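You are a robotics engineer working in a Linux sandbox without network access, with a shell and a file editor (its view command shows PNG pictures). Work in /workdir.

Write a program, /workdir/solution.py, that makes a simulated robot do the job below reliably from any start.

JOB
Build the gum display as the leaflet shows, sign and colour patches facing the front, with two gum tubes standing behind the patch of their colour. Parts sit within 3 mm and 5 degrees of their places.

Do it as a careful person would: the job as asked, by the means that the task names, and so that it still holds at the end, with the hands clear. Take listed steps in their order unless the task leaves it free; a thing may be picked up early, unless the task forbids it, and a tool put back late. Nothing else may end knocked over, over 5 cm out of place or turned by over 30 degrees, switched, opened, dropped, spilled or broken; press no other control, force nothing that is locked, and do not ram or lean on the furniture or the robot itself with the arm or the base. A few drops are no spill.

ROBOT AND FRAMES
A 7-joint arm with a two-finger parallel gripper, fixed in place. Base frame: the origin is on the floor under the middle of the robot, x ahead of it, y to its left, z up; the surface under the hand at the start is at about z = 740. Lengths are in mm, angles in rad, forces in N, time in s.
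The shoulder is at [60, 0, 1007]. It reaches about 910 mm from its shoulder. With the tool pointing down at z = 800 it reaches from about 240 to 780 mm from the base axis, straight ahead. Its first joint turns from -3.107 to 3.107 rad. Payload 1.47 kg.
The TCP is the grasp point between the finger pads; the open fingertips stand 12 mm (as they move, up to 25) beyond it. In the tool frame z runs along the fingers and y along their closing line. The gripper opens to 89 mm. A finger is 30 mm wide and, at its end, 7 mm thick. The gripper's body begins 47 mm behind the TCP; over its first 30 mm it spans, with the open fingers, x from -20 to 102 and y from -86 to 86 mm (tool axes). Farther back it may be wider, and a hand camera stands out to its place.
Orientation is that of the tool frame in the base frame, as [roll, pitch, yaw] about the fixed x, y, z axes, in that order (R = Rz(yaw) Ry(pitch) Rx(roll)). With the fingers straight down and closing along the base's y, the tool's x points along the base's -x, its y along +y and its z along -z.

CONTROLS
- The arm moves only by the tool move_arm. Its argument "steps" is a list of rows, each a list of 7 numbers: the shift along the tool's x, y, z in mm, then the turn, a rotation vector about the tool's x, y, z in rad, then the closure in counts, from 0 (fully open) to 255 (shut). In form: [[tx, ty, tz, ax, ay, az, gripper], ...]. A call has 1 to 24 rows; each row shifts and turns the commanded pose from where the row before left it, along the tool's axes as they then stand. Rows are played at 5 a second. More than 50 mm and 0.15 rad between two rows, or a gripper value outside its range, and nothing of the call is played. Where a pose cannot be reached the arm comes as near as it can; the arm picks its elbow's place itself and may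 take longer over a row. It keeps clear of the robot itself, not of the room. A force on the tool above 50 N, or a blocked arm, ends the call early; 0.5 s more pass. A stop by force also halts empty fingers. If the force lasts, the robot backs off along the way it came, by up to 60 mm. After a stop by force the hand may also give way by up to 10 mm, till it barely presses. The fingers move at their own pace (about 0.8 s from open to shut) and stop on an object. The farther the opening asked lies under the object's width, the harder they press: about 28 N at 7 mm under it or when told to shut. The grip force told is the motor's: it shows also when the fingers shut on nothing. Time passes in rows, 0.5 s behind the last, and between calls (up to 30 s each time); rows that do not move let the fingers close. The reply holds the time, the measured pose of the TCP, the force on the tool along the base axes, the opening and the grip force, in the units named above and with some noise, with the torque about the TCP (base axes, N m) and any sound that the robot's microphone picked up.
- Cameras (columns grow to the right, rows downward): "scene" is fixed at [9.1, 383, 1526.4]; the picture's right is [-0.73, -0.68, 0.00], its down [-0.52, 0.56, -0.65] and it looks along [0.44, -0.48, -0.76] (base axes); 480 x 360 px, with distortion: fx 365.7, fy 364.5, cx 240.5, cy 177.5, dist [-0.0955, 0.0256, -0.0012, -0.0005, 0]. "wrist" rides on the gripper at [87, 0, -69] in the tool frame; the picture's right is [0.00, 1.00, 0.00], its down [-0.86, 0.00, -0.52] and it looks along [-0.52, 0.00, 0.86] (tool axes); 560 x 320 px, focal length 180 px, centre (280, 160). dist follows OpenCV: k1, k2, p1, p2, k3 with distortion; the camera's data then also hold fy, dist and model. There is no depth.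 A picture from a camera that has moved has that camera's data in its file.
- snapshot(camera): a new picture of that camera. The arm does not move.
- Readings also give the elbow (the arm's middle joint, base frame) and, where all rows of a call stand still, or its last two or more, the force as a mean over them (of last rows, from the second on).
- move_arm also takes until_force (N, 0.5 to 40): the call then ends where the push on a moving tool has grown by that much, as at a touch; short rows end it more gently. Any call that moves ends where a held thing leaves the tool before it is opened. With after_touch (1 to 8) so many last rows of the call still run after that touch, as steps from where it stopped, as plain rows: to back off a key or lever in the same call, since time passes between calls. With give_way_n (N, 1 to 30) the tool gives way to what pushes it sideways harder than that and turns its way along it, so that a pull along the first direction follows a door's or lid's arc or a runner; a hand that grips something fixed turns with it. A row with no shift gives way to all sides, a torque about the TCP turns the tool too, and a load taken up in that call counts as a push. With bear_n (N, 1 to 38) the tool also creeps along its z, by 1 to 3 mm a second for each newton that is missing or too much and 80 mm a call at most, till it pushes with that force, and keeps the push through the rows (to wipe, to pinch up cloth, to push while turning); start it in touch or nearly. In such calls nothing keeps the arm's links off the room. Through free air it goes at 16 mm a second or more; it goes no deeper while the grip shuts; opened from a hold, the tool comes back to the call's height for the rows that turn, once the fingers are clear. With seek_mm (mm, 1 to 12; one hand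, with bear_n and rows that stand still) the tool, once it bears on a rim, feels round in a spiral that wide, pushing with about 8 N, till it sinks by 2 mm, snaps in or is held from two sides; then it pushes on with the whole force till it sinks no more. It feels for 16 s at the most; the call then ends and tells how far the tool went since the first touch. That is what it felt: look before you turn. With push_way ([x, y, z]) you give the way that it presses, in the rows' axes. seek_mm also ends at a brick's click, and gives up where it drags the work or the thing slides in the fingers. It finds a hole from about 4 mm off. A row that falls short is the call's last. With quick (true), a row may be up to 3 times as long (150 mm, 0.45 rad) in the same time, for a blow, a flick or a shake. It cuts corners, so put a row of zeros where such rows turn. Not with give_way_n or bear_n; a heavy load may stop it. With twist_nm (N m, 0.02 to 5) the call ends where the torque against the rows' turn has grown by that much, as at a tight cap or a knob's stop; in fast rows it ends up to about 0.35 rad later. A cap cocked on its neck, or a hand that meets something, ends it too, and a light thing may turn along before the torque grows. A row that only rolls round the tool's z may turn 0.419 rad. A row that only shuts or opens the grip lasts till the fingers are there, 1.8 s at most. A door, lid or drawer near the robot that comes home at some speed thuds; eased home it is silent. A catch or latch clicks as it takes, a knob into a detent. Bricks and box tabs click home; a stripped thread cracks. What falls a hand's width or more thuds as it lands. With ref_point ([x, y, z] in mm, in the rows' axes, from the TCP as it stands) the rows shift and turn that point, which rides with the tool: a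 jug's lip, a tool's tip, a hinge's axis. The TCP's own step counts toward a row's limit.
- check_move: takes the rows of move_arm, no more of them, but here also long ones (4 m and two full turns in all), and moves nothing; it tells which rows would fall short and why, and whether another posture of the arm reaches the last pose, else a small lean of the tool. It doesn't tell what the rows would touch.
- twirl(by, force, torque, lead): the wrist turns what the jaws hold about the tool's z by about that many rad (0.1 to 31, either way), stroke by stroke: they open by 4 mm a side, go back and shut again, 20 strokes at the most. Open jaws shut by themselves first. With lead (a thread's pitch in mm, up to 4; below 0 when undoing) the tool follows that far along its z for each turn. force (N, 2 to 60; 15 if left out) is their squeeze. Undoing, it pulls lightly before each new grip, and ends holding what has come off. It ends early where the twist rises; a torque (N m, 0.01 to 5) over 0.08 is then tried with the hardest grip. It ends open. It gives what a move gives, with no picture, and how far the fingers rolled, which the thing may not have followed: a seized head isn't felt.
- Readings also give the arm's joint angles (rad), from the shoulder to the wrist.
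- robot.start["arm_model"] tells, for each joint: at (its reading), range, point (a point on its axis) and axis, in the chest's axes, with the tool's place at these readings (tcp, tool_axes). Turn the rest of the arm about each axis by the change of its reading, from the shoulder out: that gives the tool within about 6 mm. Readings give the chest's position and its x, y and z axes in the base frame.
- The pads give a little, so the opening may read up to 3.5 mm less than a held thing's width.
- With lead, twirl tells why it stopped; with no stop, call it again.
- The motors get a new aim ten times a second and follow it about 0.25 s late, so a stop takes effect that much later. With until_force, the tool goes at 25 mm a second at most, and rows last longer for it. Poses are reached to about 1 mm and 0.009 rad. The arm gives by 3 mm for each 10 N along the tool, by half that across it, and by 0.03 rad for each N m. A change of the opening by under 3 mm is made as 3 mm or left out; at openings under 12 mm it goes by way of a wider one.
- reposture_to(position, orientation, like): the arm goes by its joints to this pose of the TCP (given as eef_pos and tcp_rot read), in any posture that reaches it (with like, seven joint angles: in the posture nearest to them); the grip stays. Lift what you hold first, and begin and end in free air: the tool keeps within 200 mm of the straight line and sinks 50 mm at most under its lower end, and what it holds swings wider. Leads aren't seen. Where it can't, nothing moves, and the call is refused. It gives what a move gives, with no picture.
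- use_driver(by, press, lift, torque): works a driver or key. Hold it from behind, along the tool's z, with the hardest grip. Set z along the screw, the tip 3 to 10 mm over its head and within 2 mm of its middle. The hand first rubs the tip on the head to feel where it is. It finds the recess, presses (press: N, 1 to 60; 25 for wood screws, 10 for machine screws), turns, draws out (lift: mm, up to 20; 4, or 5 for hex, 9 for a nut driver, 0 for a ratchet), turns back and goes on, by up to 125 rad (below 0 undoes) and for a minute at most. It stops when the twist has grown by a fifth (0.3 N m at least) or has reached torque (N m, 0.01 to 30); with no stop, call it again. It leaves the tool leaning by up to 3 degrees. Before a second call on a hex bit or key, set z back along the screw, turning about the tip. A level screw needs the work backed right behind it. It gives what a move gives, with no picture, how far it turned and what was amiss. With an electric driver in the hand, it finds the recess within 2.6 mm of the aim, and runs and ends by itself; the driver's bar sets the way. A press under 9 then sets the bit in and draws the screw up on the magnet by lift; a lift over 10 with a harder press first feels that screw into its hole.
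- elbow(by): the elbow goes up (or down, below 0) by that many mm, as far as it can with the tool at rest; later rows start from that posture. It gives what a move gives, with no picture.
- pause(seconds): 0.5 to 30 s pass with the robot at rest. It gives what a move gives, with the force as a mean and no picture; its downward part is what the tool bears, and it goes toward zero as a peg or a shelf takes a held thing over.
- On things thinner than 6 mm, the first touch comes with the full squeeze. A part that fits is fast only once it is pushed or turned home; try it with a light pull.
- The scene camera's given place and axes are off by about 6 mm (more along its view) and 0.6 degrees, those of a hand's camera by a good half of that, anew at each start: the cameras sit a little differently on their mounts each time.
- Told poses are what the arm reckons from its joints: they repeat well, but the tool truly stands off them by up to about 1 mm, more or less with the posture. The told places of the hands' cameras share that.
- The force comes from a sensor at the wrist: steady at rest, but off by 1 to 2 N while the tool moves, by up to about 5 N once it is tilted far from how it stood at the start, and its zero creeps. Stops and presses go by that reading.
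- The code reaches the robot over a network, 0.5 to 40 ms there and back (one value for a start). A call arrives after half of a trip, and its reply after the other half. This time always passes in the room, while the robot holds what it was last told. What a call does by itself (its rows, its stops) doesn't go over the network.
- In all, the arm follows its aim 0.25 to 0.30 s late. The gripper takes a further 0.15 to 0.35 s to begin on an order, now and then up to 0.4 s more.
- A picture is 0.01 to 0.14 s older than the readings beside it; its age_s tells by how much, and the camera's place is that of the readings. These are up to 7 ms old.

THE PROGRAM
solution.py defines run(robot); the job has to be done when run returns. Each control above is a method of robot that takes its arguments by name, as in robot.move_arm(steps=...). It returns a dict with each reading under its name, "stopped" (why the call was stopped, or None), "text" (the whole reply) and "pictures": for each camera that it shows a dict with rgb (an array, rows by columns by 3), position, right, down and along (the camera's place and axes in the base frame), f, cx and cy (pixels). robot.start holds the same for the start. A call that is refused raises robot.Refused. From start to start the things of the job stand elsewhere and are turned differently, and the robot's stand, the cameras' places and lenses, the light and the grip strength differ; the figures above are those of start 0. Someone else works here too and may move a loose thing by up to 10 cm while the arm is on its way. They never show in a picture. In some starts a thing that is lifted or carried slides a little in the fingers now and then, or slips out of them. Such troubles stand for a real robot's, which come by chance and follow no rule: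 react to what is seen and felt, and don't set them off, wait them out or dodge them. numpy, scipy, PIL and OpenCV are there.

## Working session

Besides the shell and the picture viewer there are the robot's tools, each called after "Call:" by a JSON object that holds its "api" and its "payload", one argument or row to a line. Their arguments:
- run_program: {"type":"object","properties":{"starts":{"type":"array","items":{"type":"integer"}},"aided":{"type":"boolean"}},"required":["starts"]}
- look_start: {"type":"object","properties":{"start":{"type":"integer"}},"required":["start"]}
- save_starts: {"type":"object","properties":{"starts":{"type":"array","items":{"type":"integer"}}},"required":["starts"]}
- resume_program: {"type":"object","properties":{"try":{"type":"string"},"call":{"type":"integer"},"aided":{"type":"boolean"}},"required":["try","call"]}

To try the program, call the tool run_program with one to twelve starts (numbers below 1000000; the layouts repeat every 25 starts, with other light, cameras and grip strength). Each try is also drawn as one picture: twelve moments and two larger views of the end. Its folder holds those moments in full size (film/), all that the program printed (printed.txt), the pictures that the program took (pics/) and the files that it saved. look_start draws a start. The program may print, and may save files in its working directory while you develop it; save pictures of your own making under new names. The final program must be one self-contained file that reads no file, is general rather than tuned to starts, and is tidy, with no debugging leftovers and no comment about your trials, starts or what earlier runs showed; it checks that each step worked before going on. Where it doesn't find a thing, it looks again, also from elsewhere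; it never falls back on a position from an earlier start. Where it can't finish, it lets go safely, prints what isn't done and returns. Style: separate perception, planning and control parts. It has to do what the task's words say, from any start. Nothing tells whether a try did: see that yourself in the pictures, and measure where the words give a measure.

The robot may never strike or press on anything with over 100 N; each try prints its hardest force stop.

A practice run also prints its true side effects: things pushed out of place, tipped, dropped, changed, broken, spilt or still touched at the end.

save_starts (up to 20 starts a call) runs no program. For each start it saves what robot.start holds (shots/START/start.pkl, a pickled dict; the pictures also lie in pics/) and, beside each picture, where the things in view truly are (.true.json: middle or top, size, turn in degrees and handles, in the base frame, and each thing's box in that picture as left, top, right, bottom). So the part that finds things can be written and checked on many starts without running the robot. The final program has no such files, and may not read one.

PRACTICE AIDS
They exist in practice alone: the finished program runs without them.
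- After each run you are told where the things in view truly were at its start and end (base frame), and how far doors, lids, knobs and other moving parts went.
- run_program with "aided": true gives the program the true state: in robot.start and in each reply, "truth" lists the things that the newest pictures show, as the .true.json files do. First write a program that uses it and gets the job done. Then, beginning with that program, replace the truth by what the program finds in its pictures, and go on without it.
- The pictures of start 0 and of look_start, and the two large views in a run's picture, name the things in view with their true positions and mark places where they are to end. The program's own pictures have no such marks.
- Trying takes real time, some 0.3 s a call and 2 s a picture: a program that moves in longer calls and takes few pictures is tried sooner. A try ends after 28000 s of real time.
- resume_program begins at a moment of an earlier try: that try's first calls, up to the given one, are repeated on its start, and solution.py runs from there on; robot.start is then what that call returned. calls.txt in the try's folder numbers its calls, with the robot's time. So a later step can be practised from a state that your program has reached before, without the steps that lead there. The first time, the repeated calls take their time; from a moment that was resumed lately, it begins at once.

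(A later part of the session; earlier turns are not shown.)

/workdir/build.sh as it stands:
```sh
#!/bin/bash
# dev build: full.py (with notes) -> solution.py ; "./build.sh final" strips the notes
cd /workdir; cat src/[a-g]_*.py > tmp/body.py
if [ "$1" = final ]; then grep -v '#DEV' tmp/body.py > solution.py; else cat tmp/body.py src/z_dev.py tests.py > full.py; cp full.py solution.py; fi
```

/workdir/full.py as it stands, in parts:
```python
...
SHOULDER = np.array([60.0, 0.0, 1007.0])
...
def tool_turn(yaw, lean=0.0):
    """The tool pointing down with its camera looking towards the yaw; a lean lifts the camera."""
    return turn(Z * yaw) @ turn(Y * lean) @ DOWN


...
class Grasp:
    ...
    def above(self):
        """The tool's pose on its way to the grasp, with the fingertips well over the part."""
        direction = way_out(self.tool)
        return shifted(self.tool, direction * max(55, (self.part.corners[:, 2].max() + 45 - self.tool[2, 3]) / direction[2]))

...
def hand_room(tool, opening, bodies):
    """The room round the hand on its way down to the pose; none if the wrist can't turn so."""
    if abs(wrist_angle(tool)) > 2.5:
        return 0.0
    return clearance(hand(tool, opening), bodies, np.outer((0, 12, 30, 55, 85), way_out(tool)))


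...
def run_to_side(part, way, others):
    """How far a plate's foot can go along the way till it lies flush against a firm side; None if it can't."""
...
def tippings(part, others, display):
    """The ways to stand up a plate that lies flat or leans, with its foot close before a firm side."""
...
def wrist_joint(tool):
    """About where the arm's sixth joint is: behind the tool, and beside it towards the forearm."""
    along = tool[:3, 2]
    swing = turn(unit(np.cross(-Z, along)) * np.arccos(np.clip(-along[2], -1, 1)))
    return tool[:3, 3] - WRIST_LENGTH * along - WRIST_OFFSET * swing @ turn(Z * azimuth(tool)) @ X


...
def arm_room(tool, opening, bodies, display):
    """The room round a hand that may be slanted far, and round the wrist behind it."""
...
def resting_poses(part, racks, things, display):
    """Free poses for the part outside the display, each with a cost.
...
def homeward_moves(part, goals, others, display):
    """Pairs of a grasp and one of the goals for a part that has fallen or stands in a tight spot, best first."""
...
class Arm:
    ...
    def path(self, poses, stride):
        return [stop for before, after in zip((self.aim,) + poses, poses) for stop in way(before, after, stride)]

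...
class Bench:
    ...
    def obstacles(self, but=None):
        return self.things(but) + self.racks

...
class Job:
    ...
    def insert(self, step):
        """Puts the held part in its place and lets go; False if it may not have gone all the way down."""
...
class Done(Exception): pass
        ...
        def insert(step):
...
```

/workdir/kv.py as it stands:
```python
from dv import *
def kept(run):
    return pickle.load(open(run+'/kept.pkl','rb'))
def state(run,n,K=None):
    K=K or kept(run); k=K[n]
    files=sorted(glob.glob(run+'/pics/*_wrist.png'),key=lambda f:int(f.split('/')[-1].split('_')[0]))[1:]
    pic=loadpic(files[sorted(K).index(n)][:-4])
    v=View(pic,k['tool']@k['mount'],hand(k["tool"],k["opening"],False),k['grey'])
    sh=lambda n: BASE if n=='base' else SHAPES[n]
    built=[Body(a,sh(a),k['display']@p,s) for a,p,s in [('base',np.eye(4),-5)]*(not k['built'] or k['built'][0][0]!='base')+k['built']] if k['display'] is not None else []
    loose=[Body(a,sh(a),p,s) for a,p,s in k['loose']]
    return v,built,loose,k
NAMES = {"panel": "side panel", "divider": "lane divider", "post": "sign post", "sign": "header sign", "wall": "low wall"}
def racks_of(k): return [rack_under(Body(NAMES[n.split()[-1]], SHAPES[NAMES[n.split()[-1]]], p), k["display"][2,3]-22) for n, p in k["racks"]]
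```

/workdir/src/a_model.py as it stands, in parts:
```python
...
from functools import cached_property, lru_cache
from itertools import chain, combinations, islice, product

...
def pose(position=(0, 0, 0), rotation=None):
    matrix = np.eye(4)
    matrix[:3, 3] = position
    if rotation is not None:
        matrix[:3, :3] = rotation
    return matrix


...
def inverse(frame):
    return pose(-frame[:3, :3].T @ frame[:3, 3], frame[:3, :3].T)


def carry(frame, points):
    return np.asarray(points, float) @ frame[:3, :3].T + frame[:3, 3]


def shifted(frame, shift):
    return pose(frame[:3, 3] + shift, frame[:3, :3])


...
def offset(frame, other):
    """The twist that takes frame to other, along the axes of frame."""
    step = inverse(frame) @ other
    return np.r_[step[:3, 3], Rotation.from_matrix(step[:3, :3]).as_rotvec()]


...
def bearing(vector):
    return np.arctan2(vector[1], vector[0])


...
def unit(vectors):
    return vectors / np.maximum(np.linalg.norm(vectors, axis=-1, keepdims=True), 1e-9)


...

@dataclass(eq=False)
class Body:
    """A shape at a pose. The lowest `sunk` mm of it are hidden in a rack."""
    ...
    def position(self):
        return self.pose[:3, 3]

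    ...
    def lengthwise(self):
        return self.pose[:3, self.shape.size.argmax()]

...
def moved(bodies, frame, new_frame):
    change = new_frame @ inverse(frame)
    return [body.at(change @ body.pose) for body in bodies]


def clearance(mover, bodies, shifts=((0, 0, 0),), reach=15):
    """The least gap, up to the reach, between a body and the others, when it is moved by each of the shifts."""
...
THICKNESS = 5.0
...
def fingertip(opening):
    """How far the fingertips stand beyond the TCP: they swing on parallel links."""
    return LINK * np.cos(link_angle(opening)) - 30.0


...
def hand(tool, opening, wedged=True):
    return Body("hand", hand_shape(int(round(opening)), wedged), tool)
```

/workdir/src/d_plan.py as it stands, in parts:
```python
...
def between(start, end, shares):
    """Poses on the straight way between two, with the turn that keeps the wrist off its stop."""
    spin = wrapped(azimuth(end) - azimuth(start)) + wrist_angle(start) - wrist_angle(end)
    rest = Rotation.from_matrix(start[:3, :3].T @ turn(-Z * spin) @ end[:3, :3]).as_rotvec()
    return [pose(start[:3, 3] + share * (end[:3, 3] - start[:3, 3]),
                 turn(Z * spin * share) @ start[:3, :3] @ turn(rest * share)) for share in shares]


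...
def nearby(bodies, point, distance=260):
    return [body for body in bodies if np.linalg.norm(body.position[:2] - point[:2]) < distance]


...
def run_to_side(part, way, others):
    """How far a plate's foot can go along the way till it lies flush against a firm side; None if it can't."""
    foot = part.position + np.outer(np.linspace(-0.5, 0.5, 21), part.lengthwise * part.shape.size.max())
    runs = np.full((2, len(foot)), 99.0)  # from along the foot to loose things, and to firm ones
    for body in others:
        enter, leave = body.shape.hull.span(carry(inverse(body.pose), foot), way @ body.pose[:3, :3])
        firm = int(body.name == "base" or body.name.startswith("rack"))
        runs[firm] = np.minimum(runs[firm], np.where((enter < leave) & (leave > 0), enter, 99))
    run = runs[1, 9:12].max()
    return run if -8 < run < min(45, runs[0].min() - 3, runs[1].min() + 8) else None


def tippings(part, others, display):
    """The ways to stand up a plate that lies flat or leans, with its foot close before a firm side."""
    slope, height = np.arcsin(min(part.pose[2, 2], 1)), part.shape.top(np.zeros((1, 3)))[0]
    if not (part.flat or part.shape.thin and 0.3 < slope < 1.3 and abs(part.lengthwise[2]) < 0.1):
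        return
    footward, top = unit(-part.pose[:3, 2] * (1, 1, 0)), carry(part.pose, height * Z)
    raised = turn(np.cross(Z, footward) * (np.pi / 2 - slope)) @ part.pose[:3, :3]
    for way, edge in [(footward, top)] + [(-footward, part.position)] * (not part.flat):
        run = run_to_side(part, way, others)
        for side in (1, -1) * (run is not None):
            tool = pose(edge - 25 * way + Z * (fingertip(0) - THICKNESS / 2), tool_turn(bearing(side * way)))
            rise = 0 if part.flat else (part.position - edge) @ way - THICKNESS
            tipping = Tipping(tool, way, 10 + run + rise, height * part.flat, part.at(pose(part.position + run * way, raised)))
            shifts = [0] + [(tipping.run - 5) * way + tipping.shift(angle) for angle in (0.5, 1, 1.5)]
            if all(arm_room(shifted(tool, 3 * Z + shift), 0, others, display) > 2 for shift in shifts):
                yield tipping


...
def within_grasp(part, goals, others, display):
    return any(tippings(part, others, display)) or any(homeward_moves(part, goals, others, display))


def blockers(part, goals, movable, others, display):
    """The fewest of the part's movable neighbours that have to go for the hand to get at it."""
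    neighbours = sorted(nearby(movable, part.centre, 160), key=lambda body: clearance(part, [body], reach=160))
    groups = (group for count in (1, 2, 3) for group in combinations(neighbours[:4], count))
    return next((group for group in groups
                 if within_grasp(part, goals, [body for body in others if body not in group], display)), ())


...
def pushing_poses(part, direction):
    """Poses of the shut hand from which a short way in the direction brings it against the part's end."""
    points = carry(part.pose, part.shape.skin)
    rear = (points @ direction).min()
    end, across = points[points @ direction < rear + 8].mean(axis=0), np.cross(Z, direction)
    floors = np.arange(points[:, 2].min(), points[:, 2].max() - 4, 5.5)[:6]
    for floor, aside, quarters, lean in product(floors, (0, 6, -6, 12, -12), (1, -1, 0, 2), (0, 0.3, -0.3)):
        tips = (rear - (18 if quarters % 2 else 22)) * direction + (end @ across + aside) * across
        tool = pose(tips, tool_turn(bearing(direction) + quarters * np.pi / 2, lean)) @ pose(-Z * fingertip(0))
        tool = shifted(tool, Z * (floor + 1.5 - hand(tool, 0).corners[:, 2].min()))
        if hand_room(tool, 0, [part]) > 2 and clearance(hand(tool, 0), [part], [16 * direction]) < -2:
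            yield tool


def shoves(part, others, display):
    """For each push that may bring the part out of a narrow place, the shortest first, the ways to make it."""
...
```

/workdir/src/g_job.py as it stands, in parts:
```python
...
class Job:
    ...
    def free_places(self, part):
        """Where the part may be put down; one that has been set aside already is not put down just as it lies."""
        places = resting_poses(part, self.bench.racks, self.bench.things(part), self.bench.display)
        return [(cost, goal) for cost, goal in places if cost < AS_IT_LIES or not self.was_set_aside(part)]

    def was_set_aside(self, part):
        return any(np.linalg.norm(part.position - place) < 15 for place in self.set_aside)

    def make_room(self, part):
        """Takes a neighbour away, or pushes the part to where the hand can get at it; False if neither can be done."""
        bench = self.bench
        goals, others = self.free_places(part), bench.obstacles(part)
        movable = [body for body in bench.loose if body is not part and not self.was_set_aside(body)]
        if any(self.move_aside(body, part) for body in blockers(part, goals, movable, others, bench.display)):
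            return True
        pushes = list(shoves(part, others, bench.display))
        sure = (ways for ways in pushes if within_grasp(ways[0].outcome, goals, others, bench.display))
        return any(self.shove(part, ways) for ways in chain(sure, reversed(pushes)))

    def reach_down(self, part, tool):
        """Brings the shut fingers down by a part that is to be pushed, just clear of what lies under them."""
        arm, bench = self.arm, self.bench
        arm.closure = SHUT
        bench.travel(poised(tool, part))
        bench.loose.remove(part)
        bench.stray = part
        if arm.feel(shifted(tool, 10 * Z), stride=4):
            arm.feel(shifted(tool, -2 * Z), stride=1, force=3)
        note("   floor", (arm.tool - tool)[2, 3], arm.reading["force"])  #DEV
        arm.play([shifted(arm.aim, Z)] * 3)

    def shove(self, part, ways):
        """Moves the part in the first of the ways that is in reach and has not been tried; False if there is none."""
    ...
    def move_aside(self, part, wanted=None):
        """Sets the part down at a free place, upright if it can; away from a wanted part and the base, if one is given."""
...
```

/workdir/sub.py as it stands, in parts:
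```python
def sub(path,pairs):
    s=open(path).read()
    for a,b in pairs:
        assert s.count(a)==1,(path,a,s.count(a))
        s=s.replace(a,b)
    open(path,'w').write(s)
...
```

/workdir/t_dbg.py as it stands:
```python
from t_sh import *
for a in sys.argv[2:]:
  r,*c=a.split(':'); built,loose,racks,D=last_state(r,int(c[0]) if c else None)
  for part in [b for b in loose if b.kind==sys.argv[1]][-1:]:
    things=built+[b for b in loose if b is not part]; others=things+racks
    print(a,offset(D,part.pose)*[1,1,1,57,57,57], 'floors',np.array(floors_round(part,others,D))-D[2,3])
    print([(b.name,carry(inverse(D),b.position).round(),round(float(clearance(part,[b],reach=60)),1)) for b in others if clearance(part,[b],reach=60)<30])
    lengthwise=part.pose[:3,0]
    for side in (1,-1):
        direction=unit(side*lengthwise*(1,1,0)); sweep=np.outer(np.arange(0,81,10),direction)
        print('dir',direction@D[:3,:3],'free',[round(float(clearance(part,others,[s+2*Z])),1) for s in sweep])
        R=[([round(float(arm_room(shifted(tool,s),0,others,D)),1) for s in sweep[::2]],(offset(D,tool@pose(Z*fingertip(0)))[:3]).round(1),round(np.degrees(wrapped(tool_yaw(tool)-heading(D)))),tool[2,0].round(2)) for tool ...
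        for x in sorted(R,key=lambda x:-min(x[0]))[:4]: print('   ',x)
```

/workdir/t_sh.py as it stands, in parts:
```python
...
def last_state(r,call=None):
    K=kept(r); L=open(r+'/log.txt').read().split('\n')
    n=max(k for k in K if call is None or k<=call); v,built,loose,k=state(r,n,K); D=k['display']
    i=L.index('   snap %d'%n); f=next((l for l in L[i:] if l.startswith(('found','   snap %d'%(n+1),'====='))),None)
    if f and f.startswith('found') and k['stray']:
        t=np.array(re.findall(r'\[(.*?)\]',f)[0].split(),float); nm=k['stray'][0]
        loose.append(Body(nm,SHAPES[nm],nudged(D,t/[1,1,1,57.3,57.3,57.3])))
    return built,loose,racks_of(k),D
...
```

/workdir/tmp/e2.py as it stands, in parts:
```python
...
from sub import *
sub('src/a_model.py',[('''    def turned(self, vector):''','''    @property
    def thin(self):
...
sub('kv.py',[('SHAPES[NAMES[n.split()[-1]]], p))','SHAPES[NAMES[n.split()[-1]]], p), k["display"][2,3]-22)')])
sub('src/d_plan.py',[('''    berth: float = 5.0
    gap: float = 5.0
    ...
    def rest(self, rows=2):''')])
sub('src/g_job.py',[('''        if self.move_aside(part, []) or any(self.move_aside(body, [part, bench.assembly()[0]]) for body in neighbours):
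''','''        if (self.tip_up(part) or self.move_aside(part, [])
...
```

Call:
{"api": "resume_program", "payload": {
  "try": "047_start309",
  "call": 265,
  "aided": true
}}

```text
start 309: the program ran to its end; ended at 529 s after 90 calls; force stops 0; side effects: none; picture: runs/053_start309/film.png
truly, at the start (base frame, mm): side panel middle [719.0, 104.0, 802.0], turned -45.0 degrees; side panel middle [800.0, 23.0, 802.0], turned -45.0 degrees; step block middle [409.0, 386.0, 763.0], turned -45.0 degrees; low wall middle [299.0, 238.0, 776.0], turned -45.0 degrees; medium wall middle [353.0, 292.0, 785.0], turned -45.0 degrees; tall wall middle [326.0, 265.0, 790.0], turned -45.0 degrees; lane divider middle [692.0, 131.0, 777.0], turned -45.0 degrees; lane divider middle [746.0, 77.0, 777.0], turned -45.0 degrees; lane divider middle [773.0, 50.0, 777.0], turned -45.0 degrees; sign post middle [435.0, 470.0, 820.0], turned -45.0 degrees; sign post middle [491.0, 414.0, 820.0], turned -45.0 degrees; header sign middle [380.0, 319.0, 789.0], turned -45.0 degrees; teal gum tube middle [605.0, 43.0, 787.0], turned -10.0 degrees; teal gum tube middle [605.0, -54.0, 787.0], turned -61.0 degrees; orange gum tube middle [701.0, -54.0, 787.0], turned 24.0 degrees; orange gum tube middle [491.0, 50.0, 787.0], turned -37.0 degrees
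truly, at the end (base frame, mm): side panel middle [660.0, 180.0, 806.0], turned -45.0 degrees; side panel middle [526.0, 315.0, 806.0], turned -45.0 degrees; step block middle [610.0, 265.0, 785.0], turned -45.0 degrees; low wall middle [559.0, 214.0, 794.0], turned -45.0 degrees; medium wall middle [593.0, 248.0, 803.0], turned -45.0 degrees; tall wall middle [627.0, 282.0, 808.0], turned -45.0 degrees; lane divider middle [661.0, 151.0, 773.0], turned -45.0 degrees; lane divider middle [746.0, 77.0, 777.0], turned -45.0 degrees; lane divider middle [773.0, 50.0, 777.0], turned -45.0 degrees; sign post middle [435.0, 470.0, 820.0], turned -45.0 degrees; sign post middle [491.0, 414.0, 820.0], turned -45.0 degrees; header sign middle [380.0, 319.0, 789.0], turned -45.0 degrees; teal gum tube middle [605.0, 43.0, 787.0], turned -10.0 degrees; teal gum tube middle [605.0, -54.0, 787.0], turned -61.0 degrees; orange gum tube middle [701.0, -54.0, 787.0], turned 24.0 degrees; orange gum tube middle [491.0, 50.0, 787.0], turned -37.0 degrees
lane divider: it had to be moved before it could be taken the right way
Stopped: the hand has no room to take the lane divider.
Not in place: lane divider, lane divider, lane divider, sign post, sign post, header sign, teal gum tube, orange gum tube, purple gum tube, white gum tube, teal gum tube, orange gum tube, purple gum tube, white gum tube.
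```

Call:
{"api": "resume_program", "payload": {
  "try": "047_start311",
  "call": 310,
  "aided": true
}}

```text
start 311: the program ran to its end; ended at 758 s after 109 calls; force stops 0; side effects: none; picture: runs/054_start311/film.png
truly, at the start (base frame, mm): side panel middle [482.0, -285.0, 802.0], turned -90.0 degrees; side panel middle [482.0, -399.0, 802.0], turned -90.0 degrees; step block middle [462.0, 134.0, 763.0], turned -90.0 degrees; low wall middle [280.0, 107.0, 776.0], turned -90.0 degrees; medium wall middle [356.0, 107.0, 785.0], turned -90.0 degrees; tall wall middle [318.0, 107.0, 790.0], turned -90.0 degrees; lane divider middle [482.0, -247.0, 777.0], turned -90.0 degrees; lane divider middle [482.0, -323.0, 777.0], turned -90.0 degrees; lane divider middle [482.0, -361.0, 777.0], turned -90.0 degrees; sign post middle [540.0, 175.0, 820.0], turned -90.0 degrees; sign post middle [540.0, 95.0, 820.0], turned -90.0 degrees; header sign middle [394.0, 107.0, 789.0], turned -90.0 degrees; teal gum tube middle [358.0, -248.0, 787.0], turned -55.0 degrees; teal gum tube middle [290.0, -316.0, 787.0], turned -106.0 degrees; orange gum tube middle [358.0, -384.0, 787.0], turned -21.0 degrees; orange gum tube middle [290.0, -180.0, 787.0], turned -140.0 degrees
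truly, at the end (base frame, mm): side panel middle [495.0, -190.0, 806.0], turned -90.0 degrees; side panel middle [495.0, 0.0, 806.0], turned -90.0 degrees; step block middle [519.0, -95.0, 785.0], turned -90.0 degrees; low wall middle [447.0, -95.0, 794.0], turned -90.0 degrees; medium wall middle [495.0, -95.0, 803.0], turned -90.0 degrees; tall wall middle [543.0, -95.0, 808.0], turned -90.0 degrees; lane divider middle [401.0, -211.0, 751.0], turned -11.0 degrees; lane divider middle [482.0, -323.0, 777.0], turned -90.0 degrees; lane divider middle [494.0, -47.0, 825.0], turned -90.0 degrees; sign post middle [540.0, 175.0, 820.0], turned -90.0 degrees; sign post middle [540.0, 95.0, 820.0], turned -90.0 degrees; header sign middle [394.0, 107.0, 789.0], turned -90.0 degrees; teal gum tube middle [361.0, -253.0, 787.0], turned -58.0 degrees; teal gum tube middle [290.0, -316.0, 787.0], turned -106.0 degrees; orange gum tube middle [358.0, -384.0, 787.0], turned -21.0 degrees; orange gum tube middle [290.0, -180.0, 787.0], turned -140.0 degrees
lane divider: room had to be made round it
lane divider: room had to be made round it
Stopped: the hand has no room to take the lane divider.
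Not in place: lane divider, lane divider, sign post, sign post, header sign, teal gum tube, orange gum tube, purple gum tube, white gum tube, teal gum tube, orange gum tube, purple gum tube, white gum tube.
```

```bash
cd /workdir && export OMP_NUM_THREADS=1 OPENBLAS_NUM_THREADS=1; for r in 053_start309 054_start311; do echo "## $r"; grep "^found\|SETBACK\|^TIP\|^SHOVE\|^grasp\|=====\|wall \|floor" runs/$r/log.txt | cut -c1-170 | sed 's/it had to be moved.*/moved/'; done; python t_sh.py divider runs/053_start309 | tail -6; tail -45 runs/053_start309/calls.txt | cut -c1-100 | awk '{print $4}' | uniq -c; cat > tmp/d.py <<'E'
import sys; sys.path.insert(0,'/workdir')
from t_sh import *
built,loose,racks,D=last_state('runs/047_start311',311)
part=[b for b in loose if b.kind=='divider'][-1]; others=built+[b for b in loose if b is not part and b.kind!='tube']+racks
print(offset(D,part.pose), np.arcsin(part.pose[2,2]), part.lengthwise@D[:3,:3])
footward=unit(-part.pose[:3,2]*(1,1,0)); print(footward@D[:3,:3], run_to_side(part,footward,others), run_to_side(part,-footward,others))
print(list(tippings(part,others,D)))
E
python tmp/d.py
```

```text
## 053_start309
found lane divider [ -21.51 -114.25  -19.12   65.84    0.65    1.42] [674.17 137.13 761.32]
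===== lane divider [ 0.  47.5 30. ] call 285
TIP [-0.02  1.    0.  ] 0.0 289
   floor 1.3 [-0.3, -0.2, 1.2]
   wall 0.19 [0.3, -0.9, 0.5]
SETBACK moved
found lane divider [ -20.69 -116.17  -21.98    0.     -0.      0.04] [660.42 151.63 772.64]
## 054_start311
found lane divider [-118.28  -61.86  -19.     49.21   46.64   77.  ] [ 398.86 -159.18  762.31]
===== lane divider [ 0.  47.5 30. ] call 329
SHOVE [ -3.12 -49.9    0.  ] 333
   floor -2.41 [-0.1, 0.0, -0.2]
SETBACK room had to be made round it
found lane divider [-120.37  -72.81  -19.5    69.75   68.56   68.56] [ 398.98 -168.64  750.57]
SHOVE [ -0.86 -49.99   0.  ] 363
   floor 0.06 [0.1, 0.2, 0.2]
SETBACK room had to be made round it
found lane divider [-117.81 -117.29  -19.34   63.38   66.55   73.73] [ 401.33 -211.88  753.31]
grasp 394 [24.    0.   39.42] width 5.0 from [ 0.  0. -1.] to [ 0.  0. -1.] [0. 0. 1.] [4.82 2.43]
===== lane divider [ 0.  0. 30.] call 414
## runs/053_start309 [ -20.69 -116.17  -21.98    0.      0.      0.04] graspable False goals 53 4s
   tips []
   shove [-50.    -0.03   0.  ] tool [  57.32 -135.33   26.87] -90 True
   shove [-80.    -0.06   0.  ] tool [  57.32 -135.33   26.87] -90 True
   shove [-110.     -0.08    0.  ] tool [  57.32 -135.33   26.87] -90 True
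   shove [-140.    -0.1    0. ] tool [  57.32 -135.33   26.87] -90 True
      1 check_move
      1 move_arm
      1 snapshot
      1 check_move
      1 move_arm
      1 snapshot
      1 check_move
      1 move_arm
      1 snapshot
      1 check_move
      1 move_arm
      1 reposture_to
     32 check_move
      1 move_arm
[-117.72  -62.66  -18.97    0.85    0.81    1.35] 0.49072921062079033 [ 0.06  1.   -0.01]
[-1.    0.05  0.  ] None None
[]
```

```bash
cd /workdir && export OMP_NUM_THREADS=1 OPENBLAS_NUM_THREADS=1 && cat > tmp/e.py <<'E'
import sys; sys.path.insert(0,'/workdir')
from sub import *
sub('src/d_plan.py',[('min(45, runs[0]','min(80, runs[0]'),('(0, 6, -6, 12, -12), (1, -1, 0, 2)','(0, 8, -8, 15, -15), (1, -1, 0, 2)')])
E
python tmp/e.py && ./build.sh && python t_sh.py divider runs/053_start309 runs/047_start311:311 runs/046_start312 runs/046_start311 runs/046_start309:465 2>&1 | tail -60; python tmp/d.py | cut -c1-100 | head -4
```

```text
## runs/053_start309 [ -13.27 -266.83  -18.05   -0.      0.02    0.17] graspable True goals 53 2s
   tips []
## runs/053_start309 [ -13.53 -228.75  -18.07   -0.      0.01    0.36] graspable True goals 53 2s
   tips []
## runs/053_start309 [ -20.69 -116.17  -21.98    0.      0.      0.04] graspable False goals 53 4s
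   tips []
   shove [-50.    -0.03   0.  ] tool [  57.32 -131.33   26.87] -90 True
   shove [-80.    -0.06   0.  ] tool [  57.32 -131.33   26.87] -90 True
   shove [-110.     -0.08    0.  ] tool [  57.32 -131.33   26.87] -90 True
   shove [-140.    -0.1    0. ] tool [  57.32 -131.33   26.87] -90 True
## runs/047_start311:311 [ -13.78 -266.62  -18.05    0.01   -0.01   -0.16] graspable True goals 44 2s
   tips []
## runs/047_start311:311 [ -13.75 -228.53  -18.03   -0.      0.     -0.18] graspable True goals 44 1s
   tips []
## runs/047_start311:311 [-117.72  -62.66  -18.97   48.61   46.45   76.72] graspable False goals 84 4s
   tips []
   shove [ -2.97 -49.91   0.  ] tool [-106.49   19.02    1.83] -93 False
   shove [ -4.75 -79.86   0.  ] tool [-91.76  14.14   7.33] 177 False
   shove [  -6.53 -109.81    0.  ] tool [-91.76  14.14   7.33] 177 False
## runs/046_start312 [ -13.67 -267.34  -18.01   -0.02    0.01   -0.04] graspable True goals 44 2s
   tips []
## runs/046_start312 [ -13.71 -229.16  -18.05   -0.     -0.     -0.13] graspable True goals 44 1s
   tips []
## runs/046_start312 [-103.7   -26.29  -19.46  -40.18   37.76  -79.58] graspable False goals 83 6s
   tips []
   shove [  3.34 -49.89   0.  ] tool [-106.57   51.7     5.32] -176 False
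   shove [-3.34 49.89  0.  ] tool [ -80.23 -102.97   23.97] -176 False
   shove [  5.34 -79.82   0.  ] tool [-114.64   55.17    1.97] -86 True
   shove [-5.34 79.82  0.  ] tool [ -80.23 -102.97   23.97] -176 False
   shove [ -7.35 109.75   0.  ] tool [ -80.23 -102.97   23.97] -176 False
   shove [ -9.35 139.69   0.  ] tool [ -80.23 -102.97   23.97] -176 True
## runs/046_start311 [ -18.29 -116.69  -21.99    0.      0.      0.1 ] graspable False goals 47 4s
   tips []
   shove [-50.    -0.08   0.  ] tool [  59.73 -131.77   26.86] -90 True
   shove [-80.    -0.13   0.  ] tool [  59.73 -131.77   26.86] -90 True
   shove [-110.     -0.18    0.  ] tool [  59.73 -131.77   26.86] -90 True
   shove [-140.     -0.24    0.  ] tool [  59.73 -131.77   26.86] -90 True
## runs/046_start311 [-72.63 -40.81 -19.48 -68.81 -69.11  69.11] graspable False goals 85 2s
   tips []
   shove [  0.22 -50.     0.  ] tool [-103.72   37.06    4.87] -180 False
## runs/046_start309:465 [  -6.17 -117.27  -22.      0.      0.      0.27] graspable False goals 53 3s
   tips []
   shove [-50.    -0.23   0.  ] tool [  71.9  -132.12   26.85] -90 True
   shove [-80.    -0.37   0.  ] tool [  71.9  -132.12   26.85] -90 True
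   shove [-110.     -0.51    0.  ] tool [  71.9  -132.12   26.85] -90 True
   shove [-140.     -0.65    0.  ] tool [  71.9  -132.12   26.85] -90 True
## runs/046_start309:465 [ -15.27 -266.79  -18.      0.      0.     -0.39] graspable True goals 53 2s
   tips []
[-117.72  -62.66  -18.97    0.85    0.81    1.35] 0.49072921062079033 [ 0.06  1.   -0.01]
[-1.    0.05  0.  ] None 46.1456059462451
[Tipping(tool=array([[   1.  ,   -0.06,    0.  ,  352.69],
       [  -0.06,   -1.  ,    0.  , -156.82],
```

```bash
cd /workdir && export OMP_NUM_THREADS=1 OPENBLAS_NUM_THREADS=1 && python t_dbg.py divider runs/053_start309; cat > tmp/d.py <<'E'
import sys; sys.path.insert(0,'/workdir')
from t_sh import *
built,loose,racks,D=last_state('runs/053_start309')
part=[b for b in loose if b.kind=='divider'][-1]; others=built+[b for b in loose if b is not part]+racks
direction=D[:3,0]
for y in (-129,-131,-133):
  tool=D@pose((-99,y,-4+fingertip(0)),tool_turn(np.pi/2))
  print(y,clearance(hand(tool,0),[part],[16*direction]),hand_room(tool,0,[part]))
  for s in (0,20,40,80): print('  ',s,[(b.name,round(float(r),1)) for b in others if (r:=arm_room(shifted(tool,s*direction),0,[b],D))<4])
E
python tmp/d.py
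```

```text
runs/053_start309 [ -20.69 -116.17  -21.98    0.      0.      0.04] floors [-21.98  -6.02  -0.02]
[('base', array([0., 0., 0.]), -0.1), ('side panel', array([  0., -95., -14.]), 16.1), ('step block', array([24.,  0.,  0.]), 25.6), ('tall wall', array([48.,  0.,  0.]), 6.2), ('medium wall', array([0., 0., 0.]), 5.7), ('low wall', array([-48.,   0.,   0.]), 5.7), ('rack of a divider', array([ -13., -153.,  -18.]), 14.1)]
dir [1. 0. 0.] free [-0.1, -0.1, -0.1, -0.1, -0.1, -0.1, -0.1, -0.1, -0.1]
    ([-2.3, -2.2, -4.0, -4.0, -4.0], array([ -98.7, -124.3,   -4. ]), 90, np.float64(0.0))
    ([-2.3, -2.2, -4.0, -4.0, -4.0], array([ -98.7, -124.3,   -4. ]), -90, np.float64(0.0))
    ([-3.4, -4.7, -4.8, -5.0, -5.1], array([-102.7, -131.3,  -15. ]), 0, np.float64(0.0))
    ([-3.2, -4.9, -4.5, -5.0, -5.5], array([ -98.7, -124.3,   -9.5]), 90, np.float64(0.0))
dir [-1. -0.  0.] free [-0.1, -0.1, -0.1, -0.0, -0.0, -0.0, -0.0, -0.0, -0.0]
    ([1.8, 1.8, 3.3, 1.9, 5.5], array([  57.3, -124.2,    6. ]), -90, np.float64(0.3))
    ([1.8, 1.8, 3.3, 1.9, 5.5], array([  57.3, -124.2,    6. ]), 90, np.float64(-0.3))
    ([1.6, 1.8, 3.3, 1.8, 5.5], array([  57.3, -124.2,   11.5]), -90, np.float64(0.3))
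    ([1.6, 1.8, 3.3, 1.8, 5.5], array([  57.3, -124.2,   11.5]), 90, np.float64(-0.3))
-129 -4.878425861315721 7.022739535095255
   0 [('teal gum tube', -5.1), ('rack of a divider', 2.0)]
   20 [('base', -0.2), ('teal gum tube', 2.1), ('rack of a divider', 2.0)]
   40 [('base', -0.2), ('rack of a divider', 2.0)]
   80 [('base', -0.2), ('medium wall', 3.0), ('rack of a divider', 2.0)]
-131 -3.4995858879786343 7.022739535095308
   0 [('teal gum tube', -6.1), ('rack of a divider', 2.0)]
   20 [('base', 1.8), ('teal gum tube', 1.4), ('rack of a divider', 2.0)]
   40 [('base', 1.8), ('rack of a divider', 2.0)]
   80 [('base', 1.8), ('rack of a divider', 2.0)]
-133 -1.576915060567714 7.022739535095255
   0 [('teal gum tube', -7.7), ('rack of a divider', 2.0)]
   20 [('base', 3.8), ('teal gum tube', 0.9), ('rack of a divider', 2.0)]
   40 [('base', 3.8), ('rack of a divider', 2.0)]
   80 [('base', 3.8), ('rack of a divider', 2.0)]
```

```bash
cd /workdir && export OMP_NUM_THREADS=1 OPENBLAS_NUM_THREADS=1 && cat > tmp/e.py <<'E'
import sys; sys.path.insert(0,'/workdir')
from sub import *
between('src/d_plan.py','def blockers(','@dataclass\nclass Shove','''def blockers(part, goals, neighbours, others, display):
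    """The fewest of the part's neighbours that have to go for the hand to get at it; none if that doesn't help."""
    groups = (group for count in (1, 2, 3) for group in combinations(neighbours[:4], count))
    return next((group for group in groups
                 if within_grasp(part, goals, [body for body in others if body not in group], display)), ())


''')
between('src/g_job.py','''    def make_room(self, part):''','    def reach_down(self','''    def make_room(self, part):
        """Takes a neighbour away or pushes the part along, first where that is sure to help; False if nothing is left."""
        bench, display = self.bench, self.bench.display
        goals, others = self.free_places(part), bench.obstacles(part)
        gaps = {body: clearance(part, [body], reach=160) for body in nearby(bench.loose, part.centre, 160)
                if body is not part and not self.was_set_aside(body)}
        neighbours, pushes = sorted(gaps, key=gaps.get), list(shoves(part, others, display))
        return (any(self.move_aside(body, part) for body in blockers(part, goals, neighbours, others, display))
                or any(self.shove(part, ways) for ways in pushes if within_grasp(ways[0].outcome, goals, others, display))
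                or any(self.move_aside(body, part) for body in neighbours if gaps[body] < 60)
                or any(self.shove(part, ways) for ways in reversed(pushes)))

''')
sub('src/a_model.py',[('import chain, combinations,','import combinations,')])
E
python tmp/e.py && ./build.sh
```

```text
(no output)
```

Call:
{"api": "resume_program", "payload": {
  "try": "047_start309",
  "call": 265,
  "aided": true
}}

```text
start 309: the program ran to its end; ended at 824 s after 263 calls; force stops 0; side effects: none; picture: runs/055_start309/film.png
truly, at the start (base frame, mm): side panel middle [719.0, 104.0, 802.0], turned -45.0 degrees; side panel middle [800.0, 23.0, 802.0], turned -45.0 degrees; step block middle [409.0, 386.0, 763.0], turned -45.0 degrees; low wall middle [299.0, 238.0, 776.0], turned -45.0 degrees; medium wall middle [353.0, 292.0, 785.0], turned -45.0 degrees; tall wall middle [326.0, 265.0, 790.0], turned -45.0 degrees; lane divider middle [692.0, 131.0, 777.0], turned -45.0 degrees; lane divider middle [746.0, 77.0, 777.0], turned -45.0 degrees; lane divider middle [773.0, 50.0, 777.0], turned -45.0 degrees; sign post middle [435.0, 470.0, 820.0], turned -45.0 degrees; sign post middle [491.0, 414.0, 820.0], turned -45.0 degrees; header sign middle [380.0, 319.0, 789.0], turned -45.0 degrees; teal gum tube middle [605.0, 43.0, 787.0], turned -10.0 degrees; teal gum tube middle [605.0, -54.0, 787.0], turned -61.0 degrees; orange gum tube middle [701.0, -54.0, 787.0], turned 24.0 degrees; orange gum tube middle [491.0, 50.0, 787.0], turned -37.0 degrees
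truly, at the end (base frame, mm): side panel middle [660.0, 180.0, 806.0], turned -45.0 degrees; side panel middle [526.0, 315.0, 806.0], turned -45.0 degrees; step block middle [610.0, 265.0, 785.0], turned -45.0 degrees; low wall middle [559.0, 214.0, 794.0], turned -45.0 degrees; medium wall middle [593.0, 248.0, 803.0], turned -45.0 degrees; tall wall middle [627.0, 282.0, 808.0], turned -45.0 degrees; lane divider middle [709.0, 200.0, 773.0], turned -45.0 degrees; lane divider middle [382.0, 418.0, 773.0], turned 45.0 degrees; lane divider middle [773.0, 50.0, 777.0], turned -45.0 degrees; sign post middle [435.0, 470.0, 820.0], turned -45.0 degrees; sign post middle [491.0, 414.0, 820.0], turned -45.0 degrees; header sign middle [380.0, 319.0, 789.0], turned -45.0 degrees; teal gum tube middle [454.0, 110.0, 787.0], turned 76.0 degrees; teal gum tube middle [605.0, -54.0, 787.0], turned -61.0 degrees; orange gum tube middle [701.0, -54.0, 787.0], turned 24.0 degrees; orange gum tube middle [491.0, 50.0, 787.0], turned -37.0 degrees
lane divider: it had to be moved before it could be taken the right way
lane divider: room had to be made round it
lane divider: room had to be made round it
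lane divider: room had to be made round it
Stopped: the hand has no room to take the lane divider.
Not in place: lane divider, lane divider, lane divider, sign post, sign post, header sign, teal gum tube, orange gum tube, purple gum tube, white gum tube, teal gum tube, orange gum tube, purple gum tube, white gum tube.
```

Call:
{"api": "resume_program", "payload": {
  "try": "047_start311",
  "call": 310,
  "aided": true
}}

```text
start 311: the program ran to its end; ended at 1015 s after 249 calls; force stops 0; side effects: none; picture: runs/056_start311/film.png
truly, at the start (base frame, mm): side panel middle [482.0, -285.0, 802.0], turned -90.0 degrees; side panel middle [482.0, -399.0, 802.0], turned -90.0 degrees; step block middle [462.0, 134.0, 763.0], turned -90.0 degrees; low wall middle [280.0, 107.0, 776.0], turned -90.0 degrees; medium wall middle [356.0, 107.0, 785.0], turned -90.0 degrees; tall wall middle [318.0, 107.0, 790.0], turned -90.0 degrees; lane divider middle [482.0, -247.0, 777.0], turned -90.0 degrees; lane divider middle [482.0, -323.0, 777.0], turned -90.0 degrees; lane divider middle [482.0, -361.0, 777.0], turned -90.0 degrees; sign post middle [540.0, 175.0, 820.0], turned -90.0 degrees; sign post middle [540.0, 95.0, 820.0], turned -90.0 degrees; header sign middle [394.0, 107.0, 789.0], turned -90.0 degrees; teal gum tube middle [358.0, -248.0, 787.0], turned -55.0 degrees; teal gum tube middle [290.0, -316.0, 787.0], turned -106.0 degrees; orange gum tube middle [358.0, -384.0, 787.0], turned -21.0 degrees; orange gum tube middle [290.0, -180.0, 787.0], turned -140.0 degrees
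truly, at the end (base frame, mm): side panel middle [495.0, -190.0, 806.0], turned -90.0 degrees; side panel middle [495.0, 0.0, 806.0], turned -90.0 degrees; step block middle [519.0, -95.0, 785.0], turned -90.0 degrees; low wall middle [447.0, -96.0, 794.0], turned -90.0 degrees; medium wall middle [495.0, -95.0, 803.0], turned -90.0 degrees; tall wall middle [543.0, -95.0, 808.0], turned -90.0 degrees; lane divider middle [396.0, -81.0, 751.0], turned -17.0 degrees; lane divider middle [482.0, -323.0, 777.0], turned -90.0 degrees; lane divider middle [482.0, -361.0, 777.0], turned -90.0 degrees; sign post middle [540.0, 175.0, 820.0], turned -90.0 degrees; sign post middle [540.0, 95.0, 820.0], turned -90.0 degrees; header sign middle [394.0, 107.0, 789.0], turned -90.0 degrees; teal gum tube middle [482.0, -400.0, 803.0], turned -24.0 degrees; teal gum tube middle [290.0, -316.0, 787.0], turned -106.0 degrees; orange gum tube middle [358.0, -384.0, 787.0], turned -21.0 degrees; orange gum tube middle [283.0, 108.0, 803.0], turned -81.0 degrees
lane divider: things have been moved
lane divider: room had to be made round it
lane divider: room had to be made round it
lane divider: room had to be made round it
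lane divider: room had to be made round it
lane divider: room had to be made round it
Stopped: the hand has no room to take the lane divider.
Not in place: lane divider, lane divider, lane divider, sign post, sign post, header sign, teal gum tube, orange gum tube, purple gum tube, white gum tube, teal gum tube, orange gum tube, purple gum tube, white gum tube.
```

```bash
cd /workdir && cat > lg.sh <<'E'
for r in "$@"; do echo "## $r"; grep "^found\|SETBACK\|^TIP\|^SHOVE\|^grasp\|=====\|   wall \|floor" $r/log.txt | awk '/=====/{go=1} go' | cut -c1-150 | sed 's/it had to be moved.*/moved/'; done
E
chmod +x lg.sh; ./lg.sh runs/055* runs/056*
```

```text
## runs/055_start309
===== lane divider [ 0.  47.5 30. ] call 285
TIP [-0.02  1.    0.  ] 0.0 289
   floor 0.39 [0.1, -0.2, 1.1]
   wall 0.24 [0.4, -0.8, 0.7]
SETBACK moved
found lane divider [ -20.93 -116.08  -21.97    0.     -0.     -0.01] [659.89 151.22 772.65]
grasp 339 [ 0.    0.   70.36] width 34.6 from [ 0.  0. -1.] to [-0. -0. -1.] [0. 0. 1.] 
SETBACK room had to be made round it
found teal gum tube [-196.19    0.11  -21.96    0.     -0.    -44.84] [453.47 109.96 786.66]
SHOVE [80.    0.15  0.  ] 389
   floor -2.61 [0.1, -0.5, 1.0]
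SETBACK room had to be made round it
found lane divider [  47.34 -115.95  -21.97    0.     -0.      0.12] [708.21 199.54 772.66]
grasp 443 [-20.     0.    40.62] width 5.0 from [-0. -0. -1.] to [-0.  0. -1.] [0. 0. 1.] 
SETBACK room had to be made round it
found lane divider [-29.65 269.65 -21.96   0.    -0.    90.03] [381.14 417.98 772.66]
## runs/056_start311
===== lane divider [ 0.  47.5 30. ] call 329
grasp 334 [ 0.    0.   70.36] width 34.6 from [ 0.  0. -1.] to [ 0.  0. -1.] [0. 0. 1.] 
found teal gum tube [-134.72 -158.04  -21.84    0.02   -0.      0.12] [ 361.04 -253.86  786.23]
SETBACK things have been moved
grasp 356 [ 0.    0.   70.36] width 34.6 from [ 0.  0. -1.] to [-0. -0. -1.] [0. 0. 1.] 
SETBACK room had to be made round it
found white gum tube [-29.03 270.92 -21.93   0.    -0.    24.34] [467.22 175.38 786.14]
grasp 404 [ 0.    0.   72.36] width 34.6 from [ 0.  0. -1.] to [-0.  0. -1.] [0. 0. 1.] 
SETBACK room had to be made round it
found teal gum tube [ -12.98 -305.45   -5.96    0.      0.      0.  ] [ 482.4  -400.99  802.1 ]
SHOVE [ 3.06 49.91  0.  ] 446
   floor -0.04 [0.0, 0.4, -0.1]
SETBACK room had to be made round it
found lane divider [-121.01  -24.28  -19.31   66.92   65.65   70.03] [ 398.79 -120.33  752.36]
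SHOVE [ 1.08 49.99  0.  ] 477
   floor 0.05 [0.1, 0.1, 0.3]
SETBACK room had to be made round it
found lane divider [-122.21   15.17  -19.48   70.62   67.17   67.17] [397.41 -81.77 750.59]
grasp 509 [ 8.72  0.   70.56] width 34.59 from [-0.13  0.23 -0.97] to [-0.26  0.   -0.97] [0. 0. 1.] 
SETBACK room had to be made round it
found orange gum tube [-211.97  203.87   -5.95    0.     -0.      0.05] [283.67 108.25 802.12]
```

```bash
cd /workdir && export OMP_NUM_THREADS=1 OPENBLAS_NUM_THREADS=1 && cat > tmp/d.py <<'E'
import sys; sys.path.insert(0,'/workdir')
from t_sh import *
built,loose,racks,D=last_state('runs/056_start311',445)
part=[b for b in loose if b.kind=='divider' and not b.stands][-1]; others=built+[b for b in loose if b is not part]+racks
print(offset(D,part.pose), np.arcsin(part.pose[2,2]), part.lengthwise@D[:3,:3])
print([(b.name,carry(inverse(D),b.position).round()) for b in loose if b.kind=='tube'])
footward=unit(-part.pose[:3,2]*(1,1,0)); print(footward@D[:3,:3], run_to_side(part,footward,others), run_to_side(part,-footward,others))
for side in (1,-1):
    way=-footward; tool=pose(part.position - 25 * way + Z * (fingertip(0) - THICKNESS / 2), tool_turn(bearing(side * way)))
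    for s in (0,46): print(side,s,[(b.name,round(float(r),1)) for b in others if (r:=arm_room(shifted(tool,3*Z+s*way),0,[b],D))<4][:4])
print(len(list(tippings(part,others,D))))
built,loose,racks,D=last_state('runs/055_start309',440)
part=[b for b in loose if b.kind=='divider' and b.position[2]<D[2,3]-20][-1]; things=built+[b for b in loose if b is not part]; others=things+racks
print(offset(D,part.pose)); goals=list(resting_poses(part,racks,things,D)); seen=set()
for g,goal in islice(homeward_moves(part,goals,others,D),300):
    if g not in seen: seen.add(g); print(g.hold[:3,3],g.tool[:3,3],g.tool[:3,2],g.above[:3,3],np.linalg.norm(wrist_joint(g.above)-SHOULDER))
E
python tmp/d.py; tail -150 runs/055_start309/calls.txt | cut -c1-100 | awk '{print $4}' | uniq -c | sort -n | tail -3
```

```text
[-117.81  -62.57  -19.3     0.86    0.82    1.34] 0.486629014482268 [ 0.06  1.   -0.01]
[('orange gum tube', array([-138., -289.,  -22.])), ('purple gum tube', array([-137., -221.,  -22.])), ('teal gum tube', array([-206., -221.,  -22.])), ('orange gum tube', array([-205.,  -85.,  -22.])), ('purple gum tube', array([-206., -289.,  -22.])), ('white gum tube', array([-195., -145.,  -22.])), ('white gum tube', array([-28., 271., -22.])), ('teal gum tube', array([ -13., -305.,   -6.]))]
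[-1.    0.06  0.  ] None 46.25980612071916
1 0 [('base', 0.0), ('side panel', 0.0), ('side panel', 0.0), ('step block', 0.0)]
1 46 [('base', 0.0), ('side panel', 0.0), ('side panel', 0.0), ('step block', 0.0)]
-1 0 []
-1 46 [('side panel', 2.7), ('medium wall', 1.9)]
0
[  47.34 -115.95  -21.97    0.      0.      0.  ]
[40.    0.   47.73] [736.48 227.82 796.38] [ 0.  0. -1.] [736.48 227.82 851.38] 644.3555201424423
[40.    0.   51.91] [743.81 220.5  800.03] [-0.14  0.14 -0.98] [751.54 212.77 853.93] 679.0651989666904
[40.    0.   45.79] [742.95 221.36 794.03] [-0.14  0.14 -0.98] [750.68 213.63 847.93] 677.6112317463153
[40.    0.   51.04] [748.97 215.34 797.46] [-0.24  0.24 -0.94] [762.3  202.01 849.12] 706.3043311460481
[40.    0.   57.43] [750.52 213.79 803.46] [-0.24  0.24 -0.94] [763.85 200.46 855.12] 708.3168509858934
      8 move_arm
     21 check_move
     41 check_move
```

```bash
cd /workdir && sed -i 's/if all(arm_room(shifted(tool, 3 \* Z + shift), 0, others, display) > 2 for shift in shifts):/if all(arm_room(shifted(tool, 3 * Z + shift), 0, others, display) > 1 for shift in shifts):/' src/d_plan.py && ./build.sh
```

```text
(no output)
```

Call:
{"api": "resume_program", "payload": {
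  "try": "047_start311",
  "call": 310,
  "aided": true
}}

```text
start 311: the program ran to its end; ended at 939 s after 244 calls; force stops 0; side effects: none; picture: runs/057_start311/film.png
truly, at the start (base frame, mm): side panel middle [482.0, -285.0, 802.0], turned -90.0 degrees; side panel middle [482.0, -399.0, 802.0], turned -90.0 degrees; step block middle [462.0, 134.0, 763.0], turned -90.0 degrees; low wall middle [280.0, 107.0, 776.0], turned -90.0 degrees; medium wall middle [356.0, 107.0, 785.0], turned -90.0 degrees; tall wall middle [318.0, 107.0, 790.0], turned -90.0 degrees; lane divider middle [482.0, -247.0, 777.0], turned -90.0 degrees; lane divider middle [482.0, -323.0, 777.0], turned -90.0 degrees; lane divider middle [482.0, -361.0, 777.0], turned -90.0 degrees; sign post middle [540.0, 175.0, 820.0], turned -90.0 degrees; sign post middle [540.0, 95.0, 820.0], turned -90.0 degrees; header sign middle [394.0, 107.0, 789.0], turned -90.0 degrees; teal gum tube middle [358.0, -248.0, 787.0], turned -55.0 degrees; teal gum tube middle [290.0, -316.0, 787.0], turned -106.0 degrees; orange gum tube middle [358.0, -384.0, 787.0], turned -21.0 degrees; orange gum tube middle [290.0, -180.0, 787.0], turned -140.0 degrees
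truly, at the end (base frame, mm): side panel middle [495.0, -190.0, 806.0], turned -90.0 degrees; side panel middle [495.0, 0.0, 806.0], turned -90.0 degrees; step block middle [519.0, -95.0, 785.0], turned -90.0 degrees; low wall middle [446.0, -95.0, 794.0], turned -90.0 degrees; medium wall middle [494.0, -95.0, 803.0], turned -90.0 degrees; tall wall middle [542.0, -95.0, 808.0], turned -90.0 degrees; lane divider middle [495.0, -47.0, 825.0], turned -90.0 degrees; lane divider middle [494.0, -95.0, 825.0], turned -90.0 degrees; lane divider middle [494.0, -142.0, 825.0], turned -90.0 degrees; sign post middle [540.0, 175.0, 820.0], turned -90.0 degrees; sign post middle [540.0, 95.0, 820.0], turned -90.0 degrees; header sign middle [394.0, 107.0, 789.0], turned -90.0 degrees; teal gum tube middle [361.0, -253.0, 787.0], turned -58.0 degrees; teal gum tube middle [290.0, -316.0, 787.0], turned -106.0 degrees; orange gum tube middle [358.0, -384.0, 787.0], turned -21.0 degrees; orange gum tube middle [290.0, -180.0, 787.0], turned -140.0 degrees
lane divider: things have been moved
lane divider: room had to be made round it
lane divider: it had to be moved before it could be taken the right way
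lane divider: it had to be moved before it could be taken the right way
Not in place: sign post, sign post, header sign, teal gum tube, orange gum tube, purple gum tube, white gum tube, teal gum tube, orange gum tube, purple gum tube, white gum tube.
```

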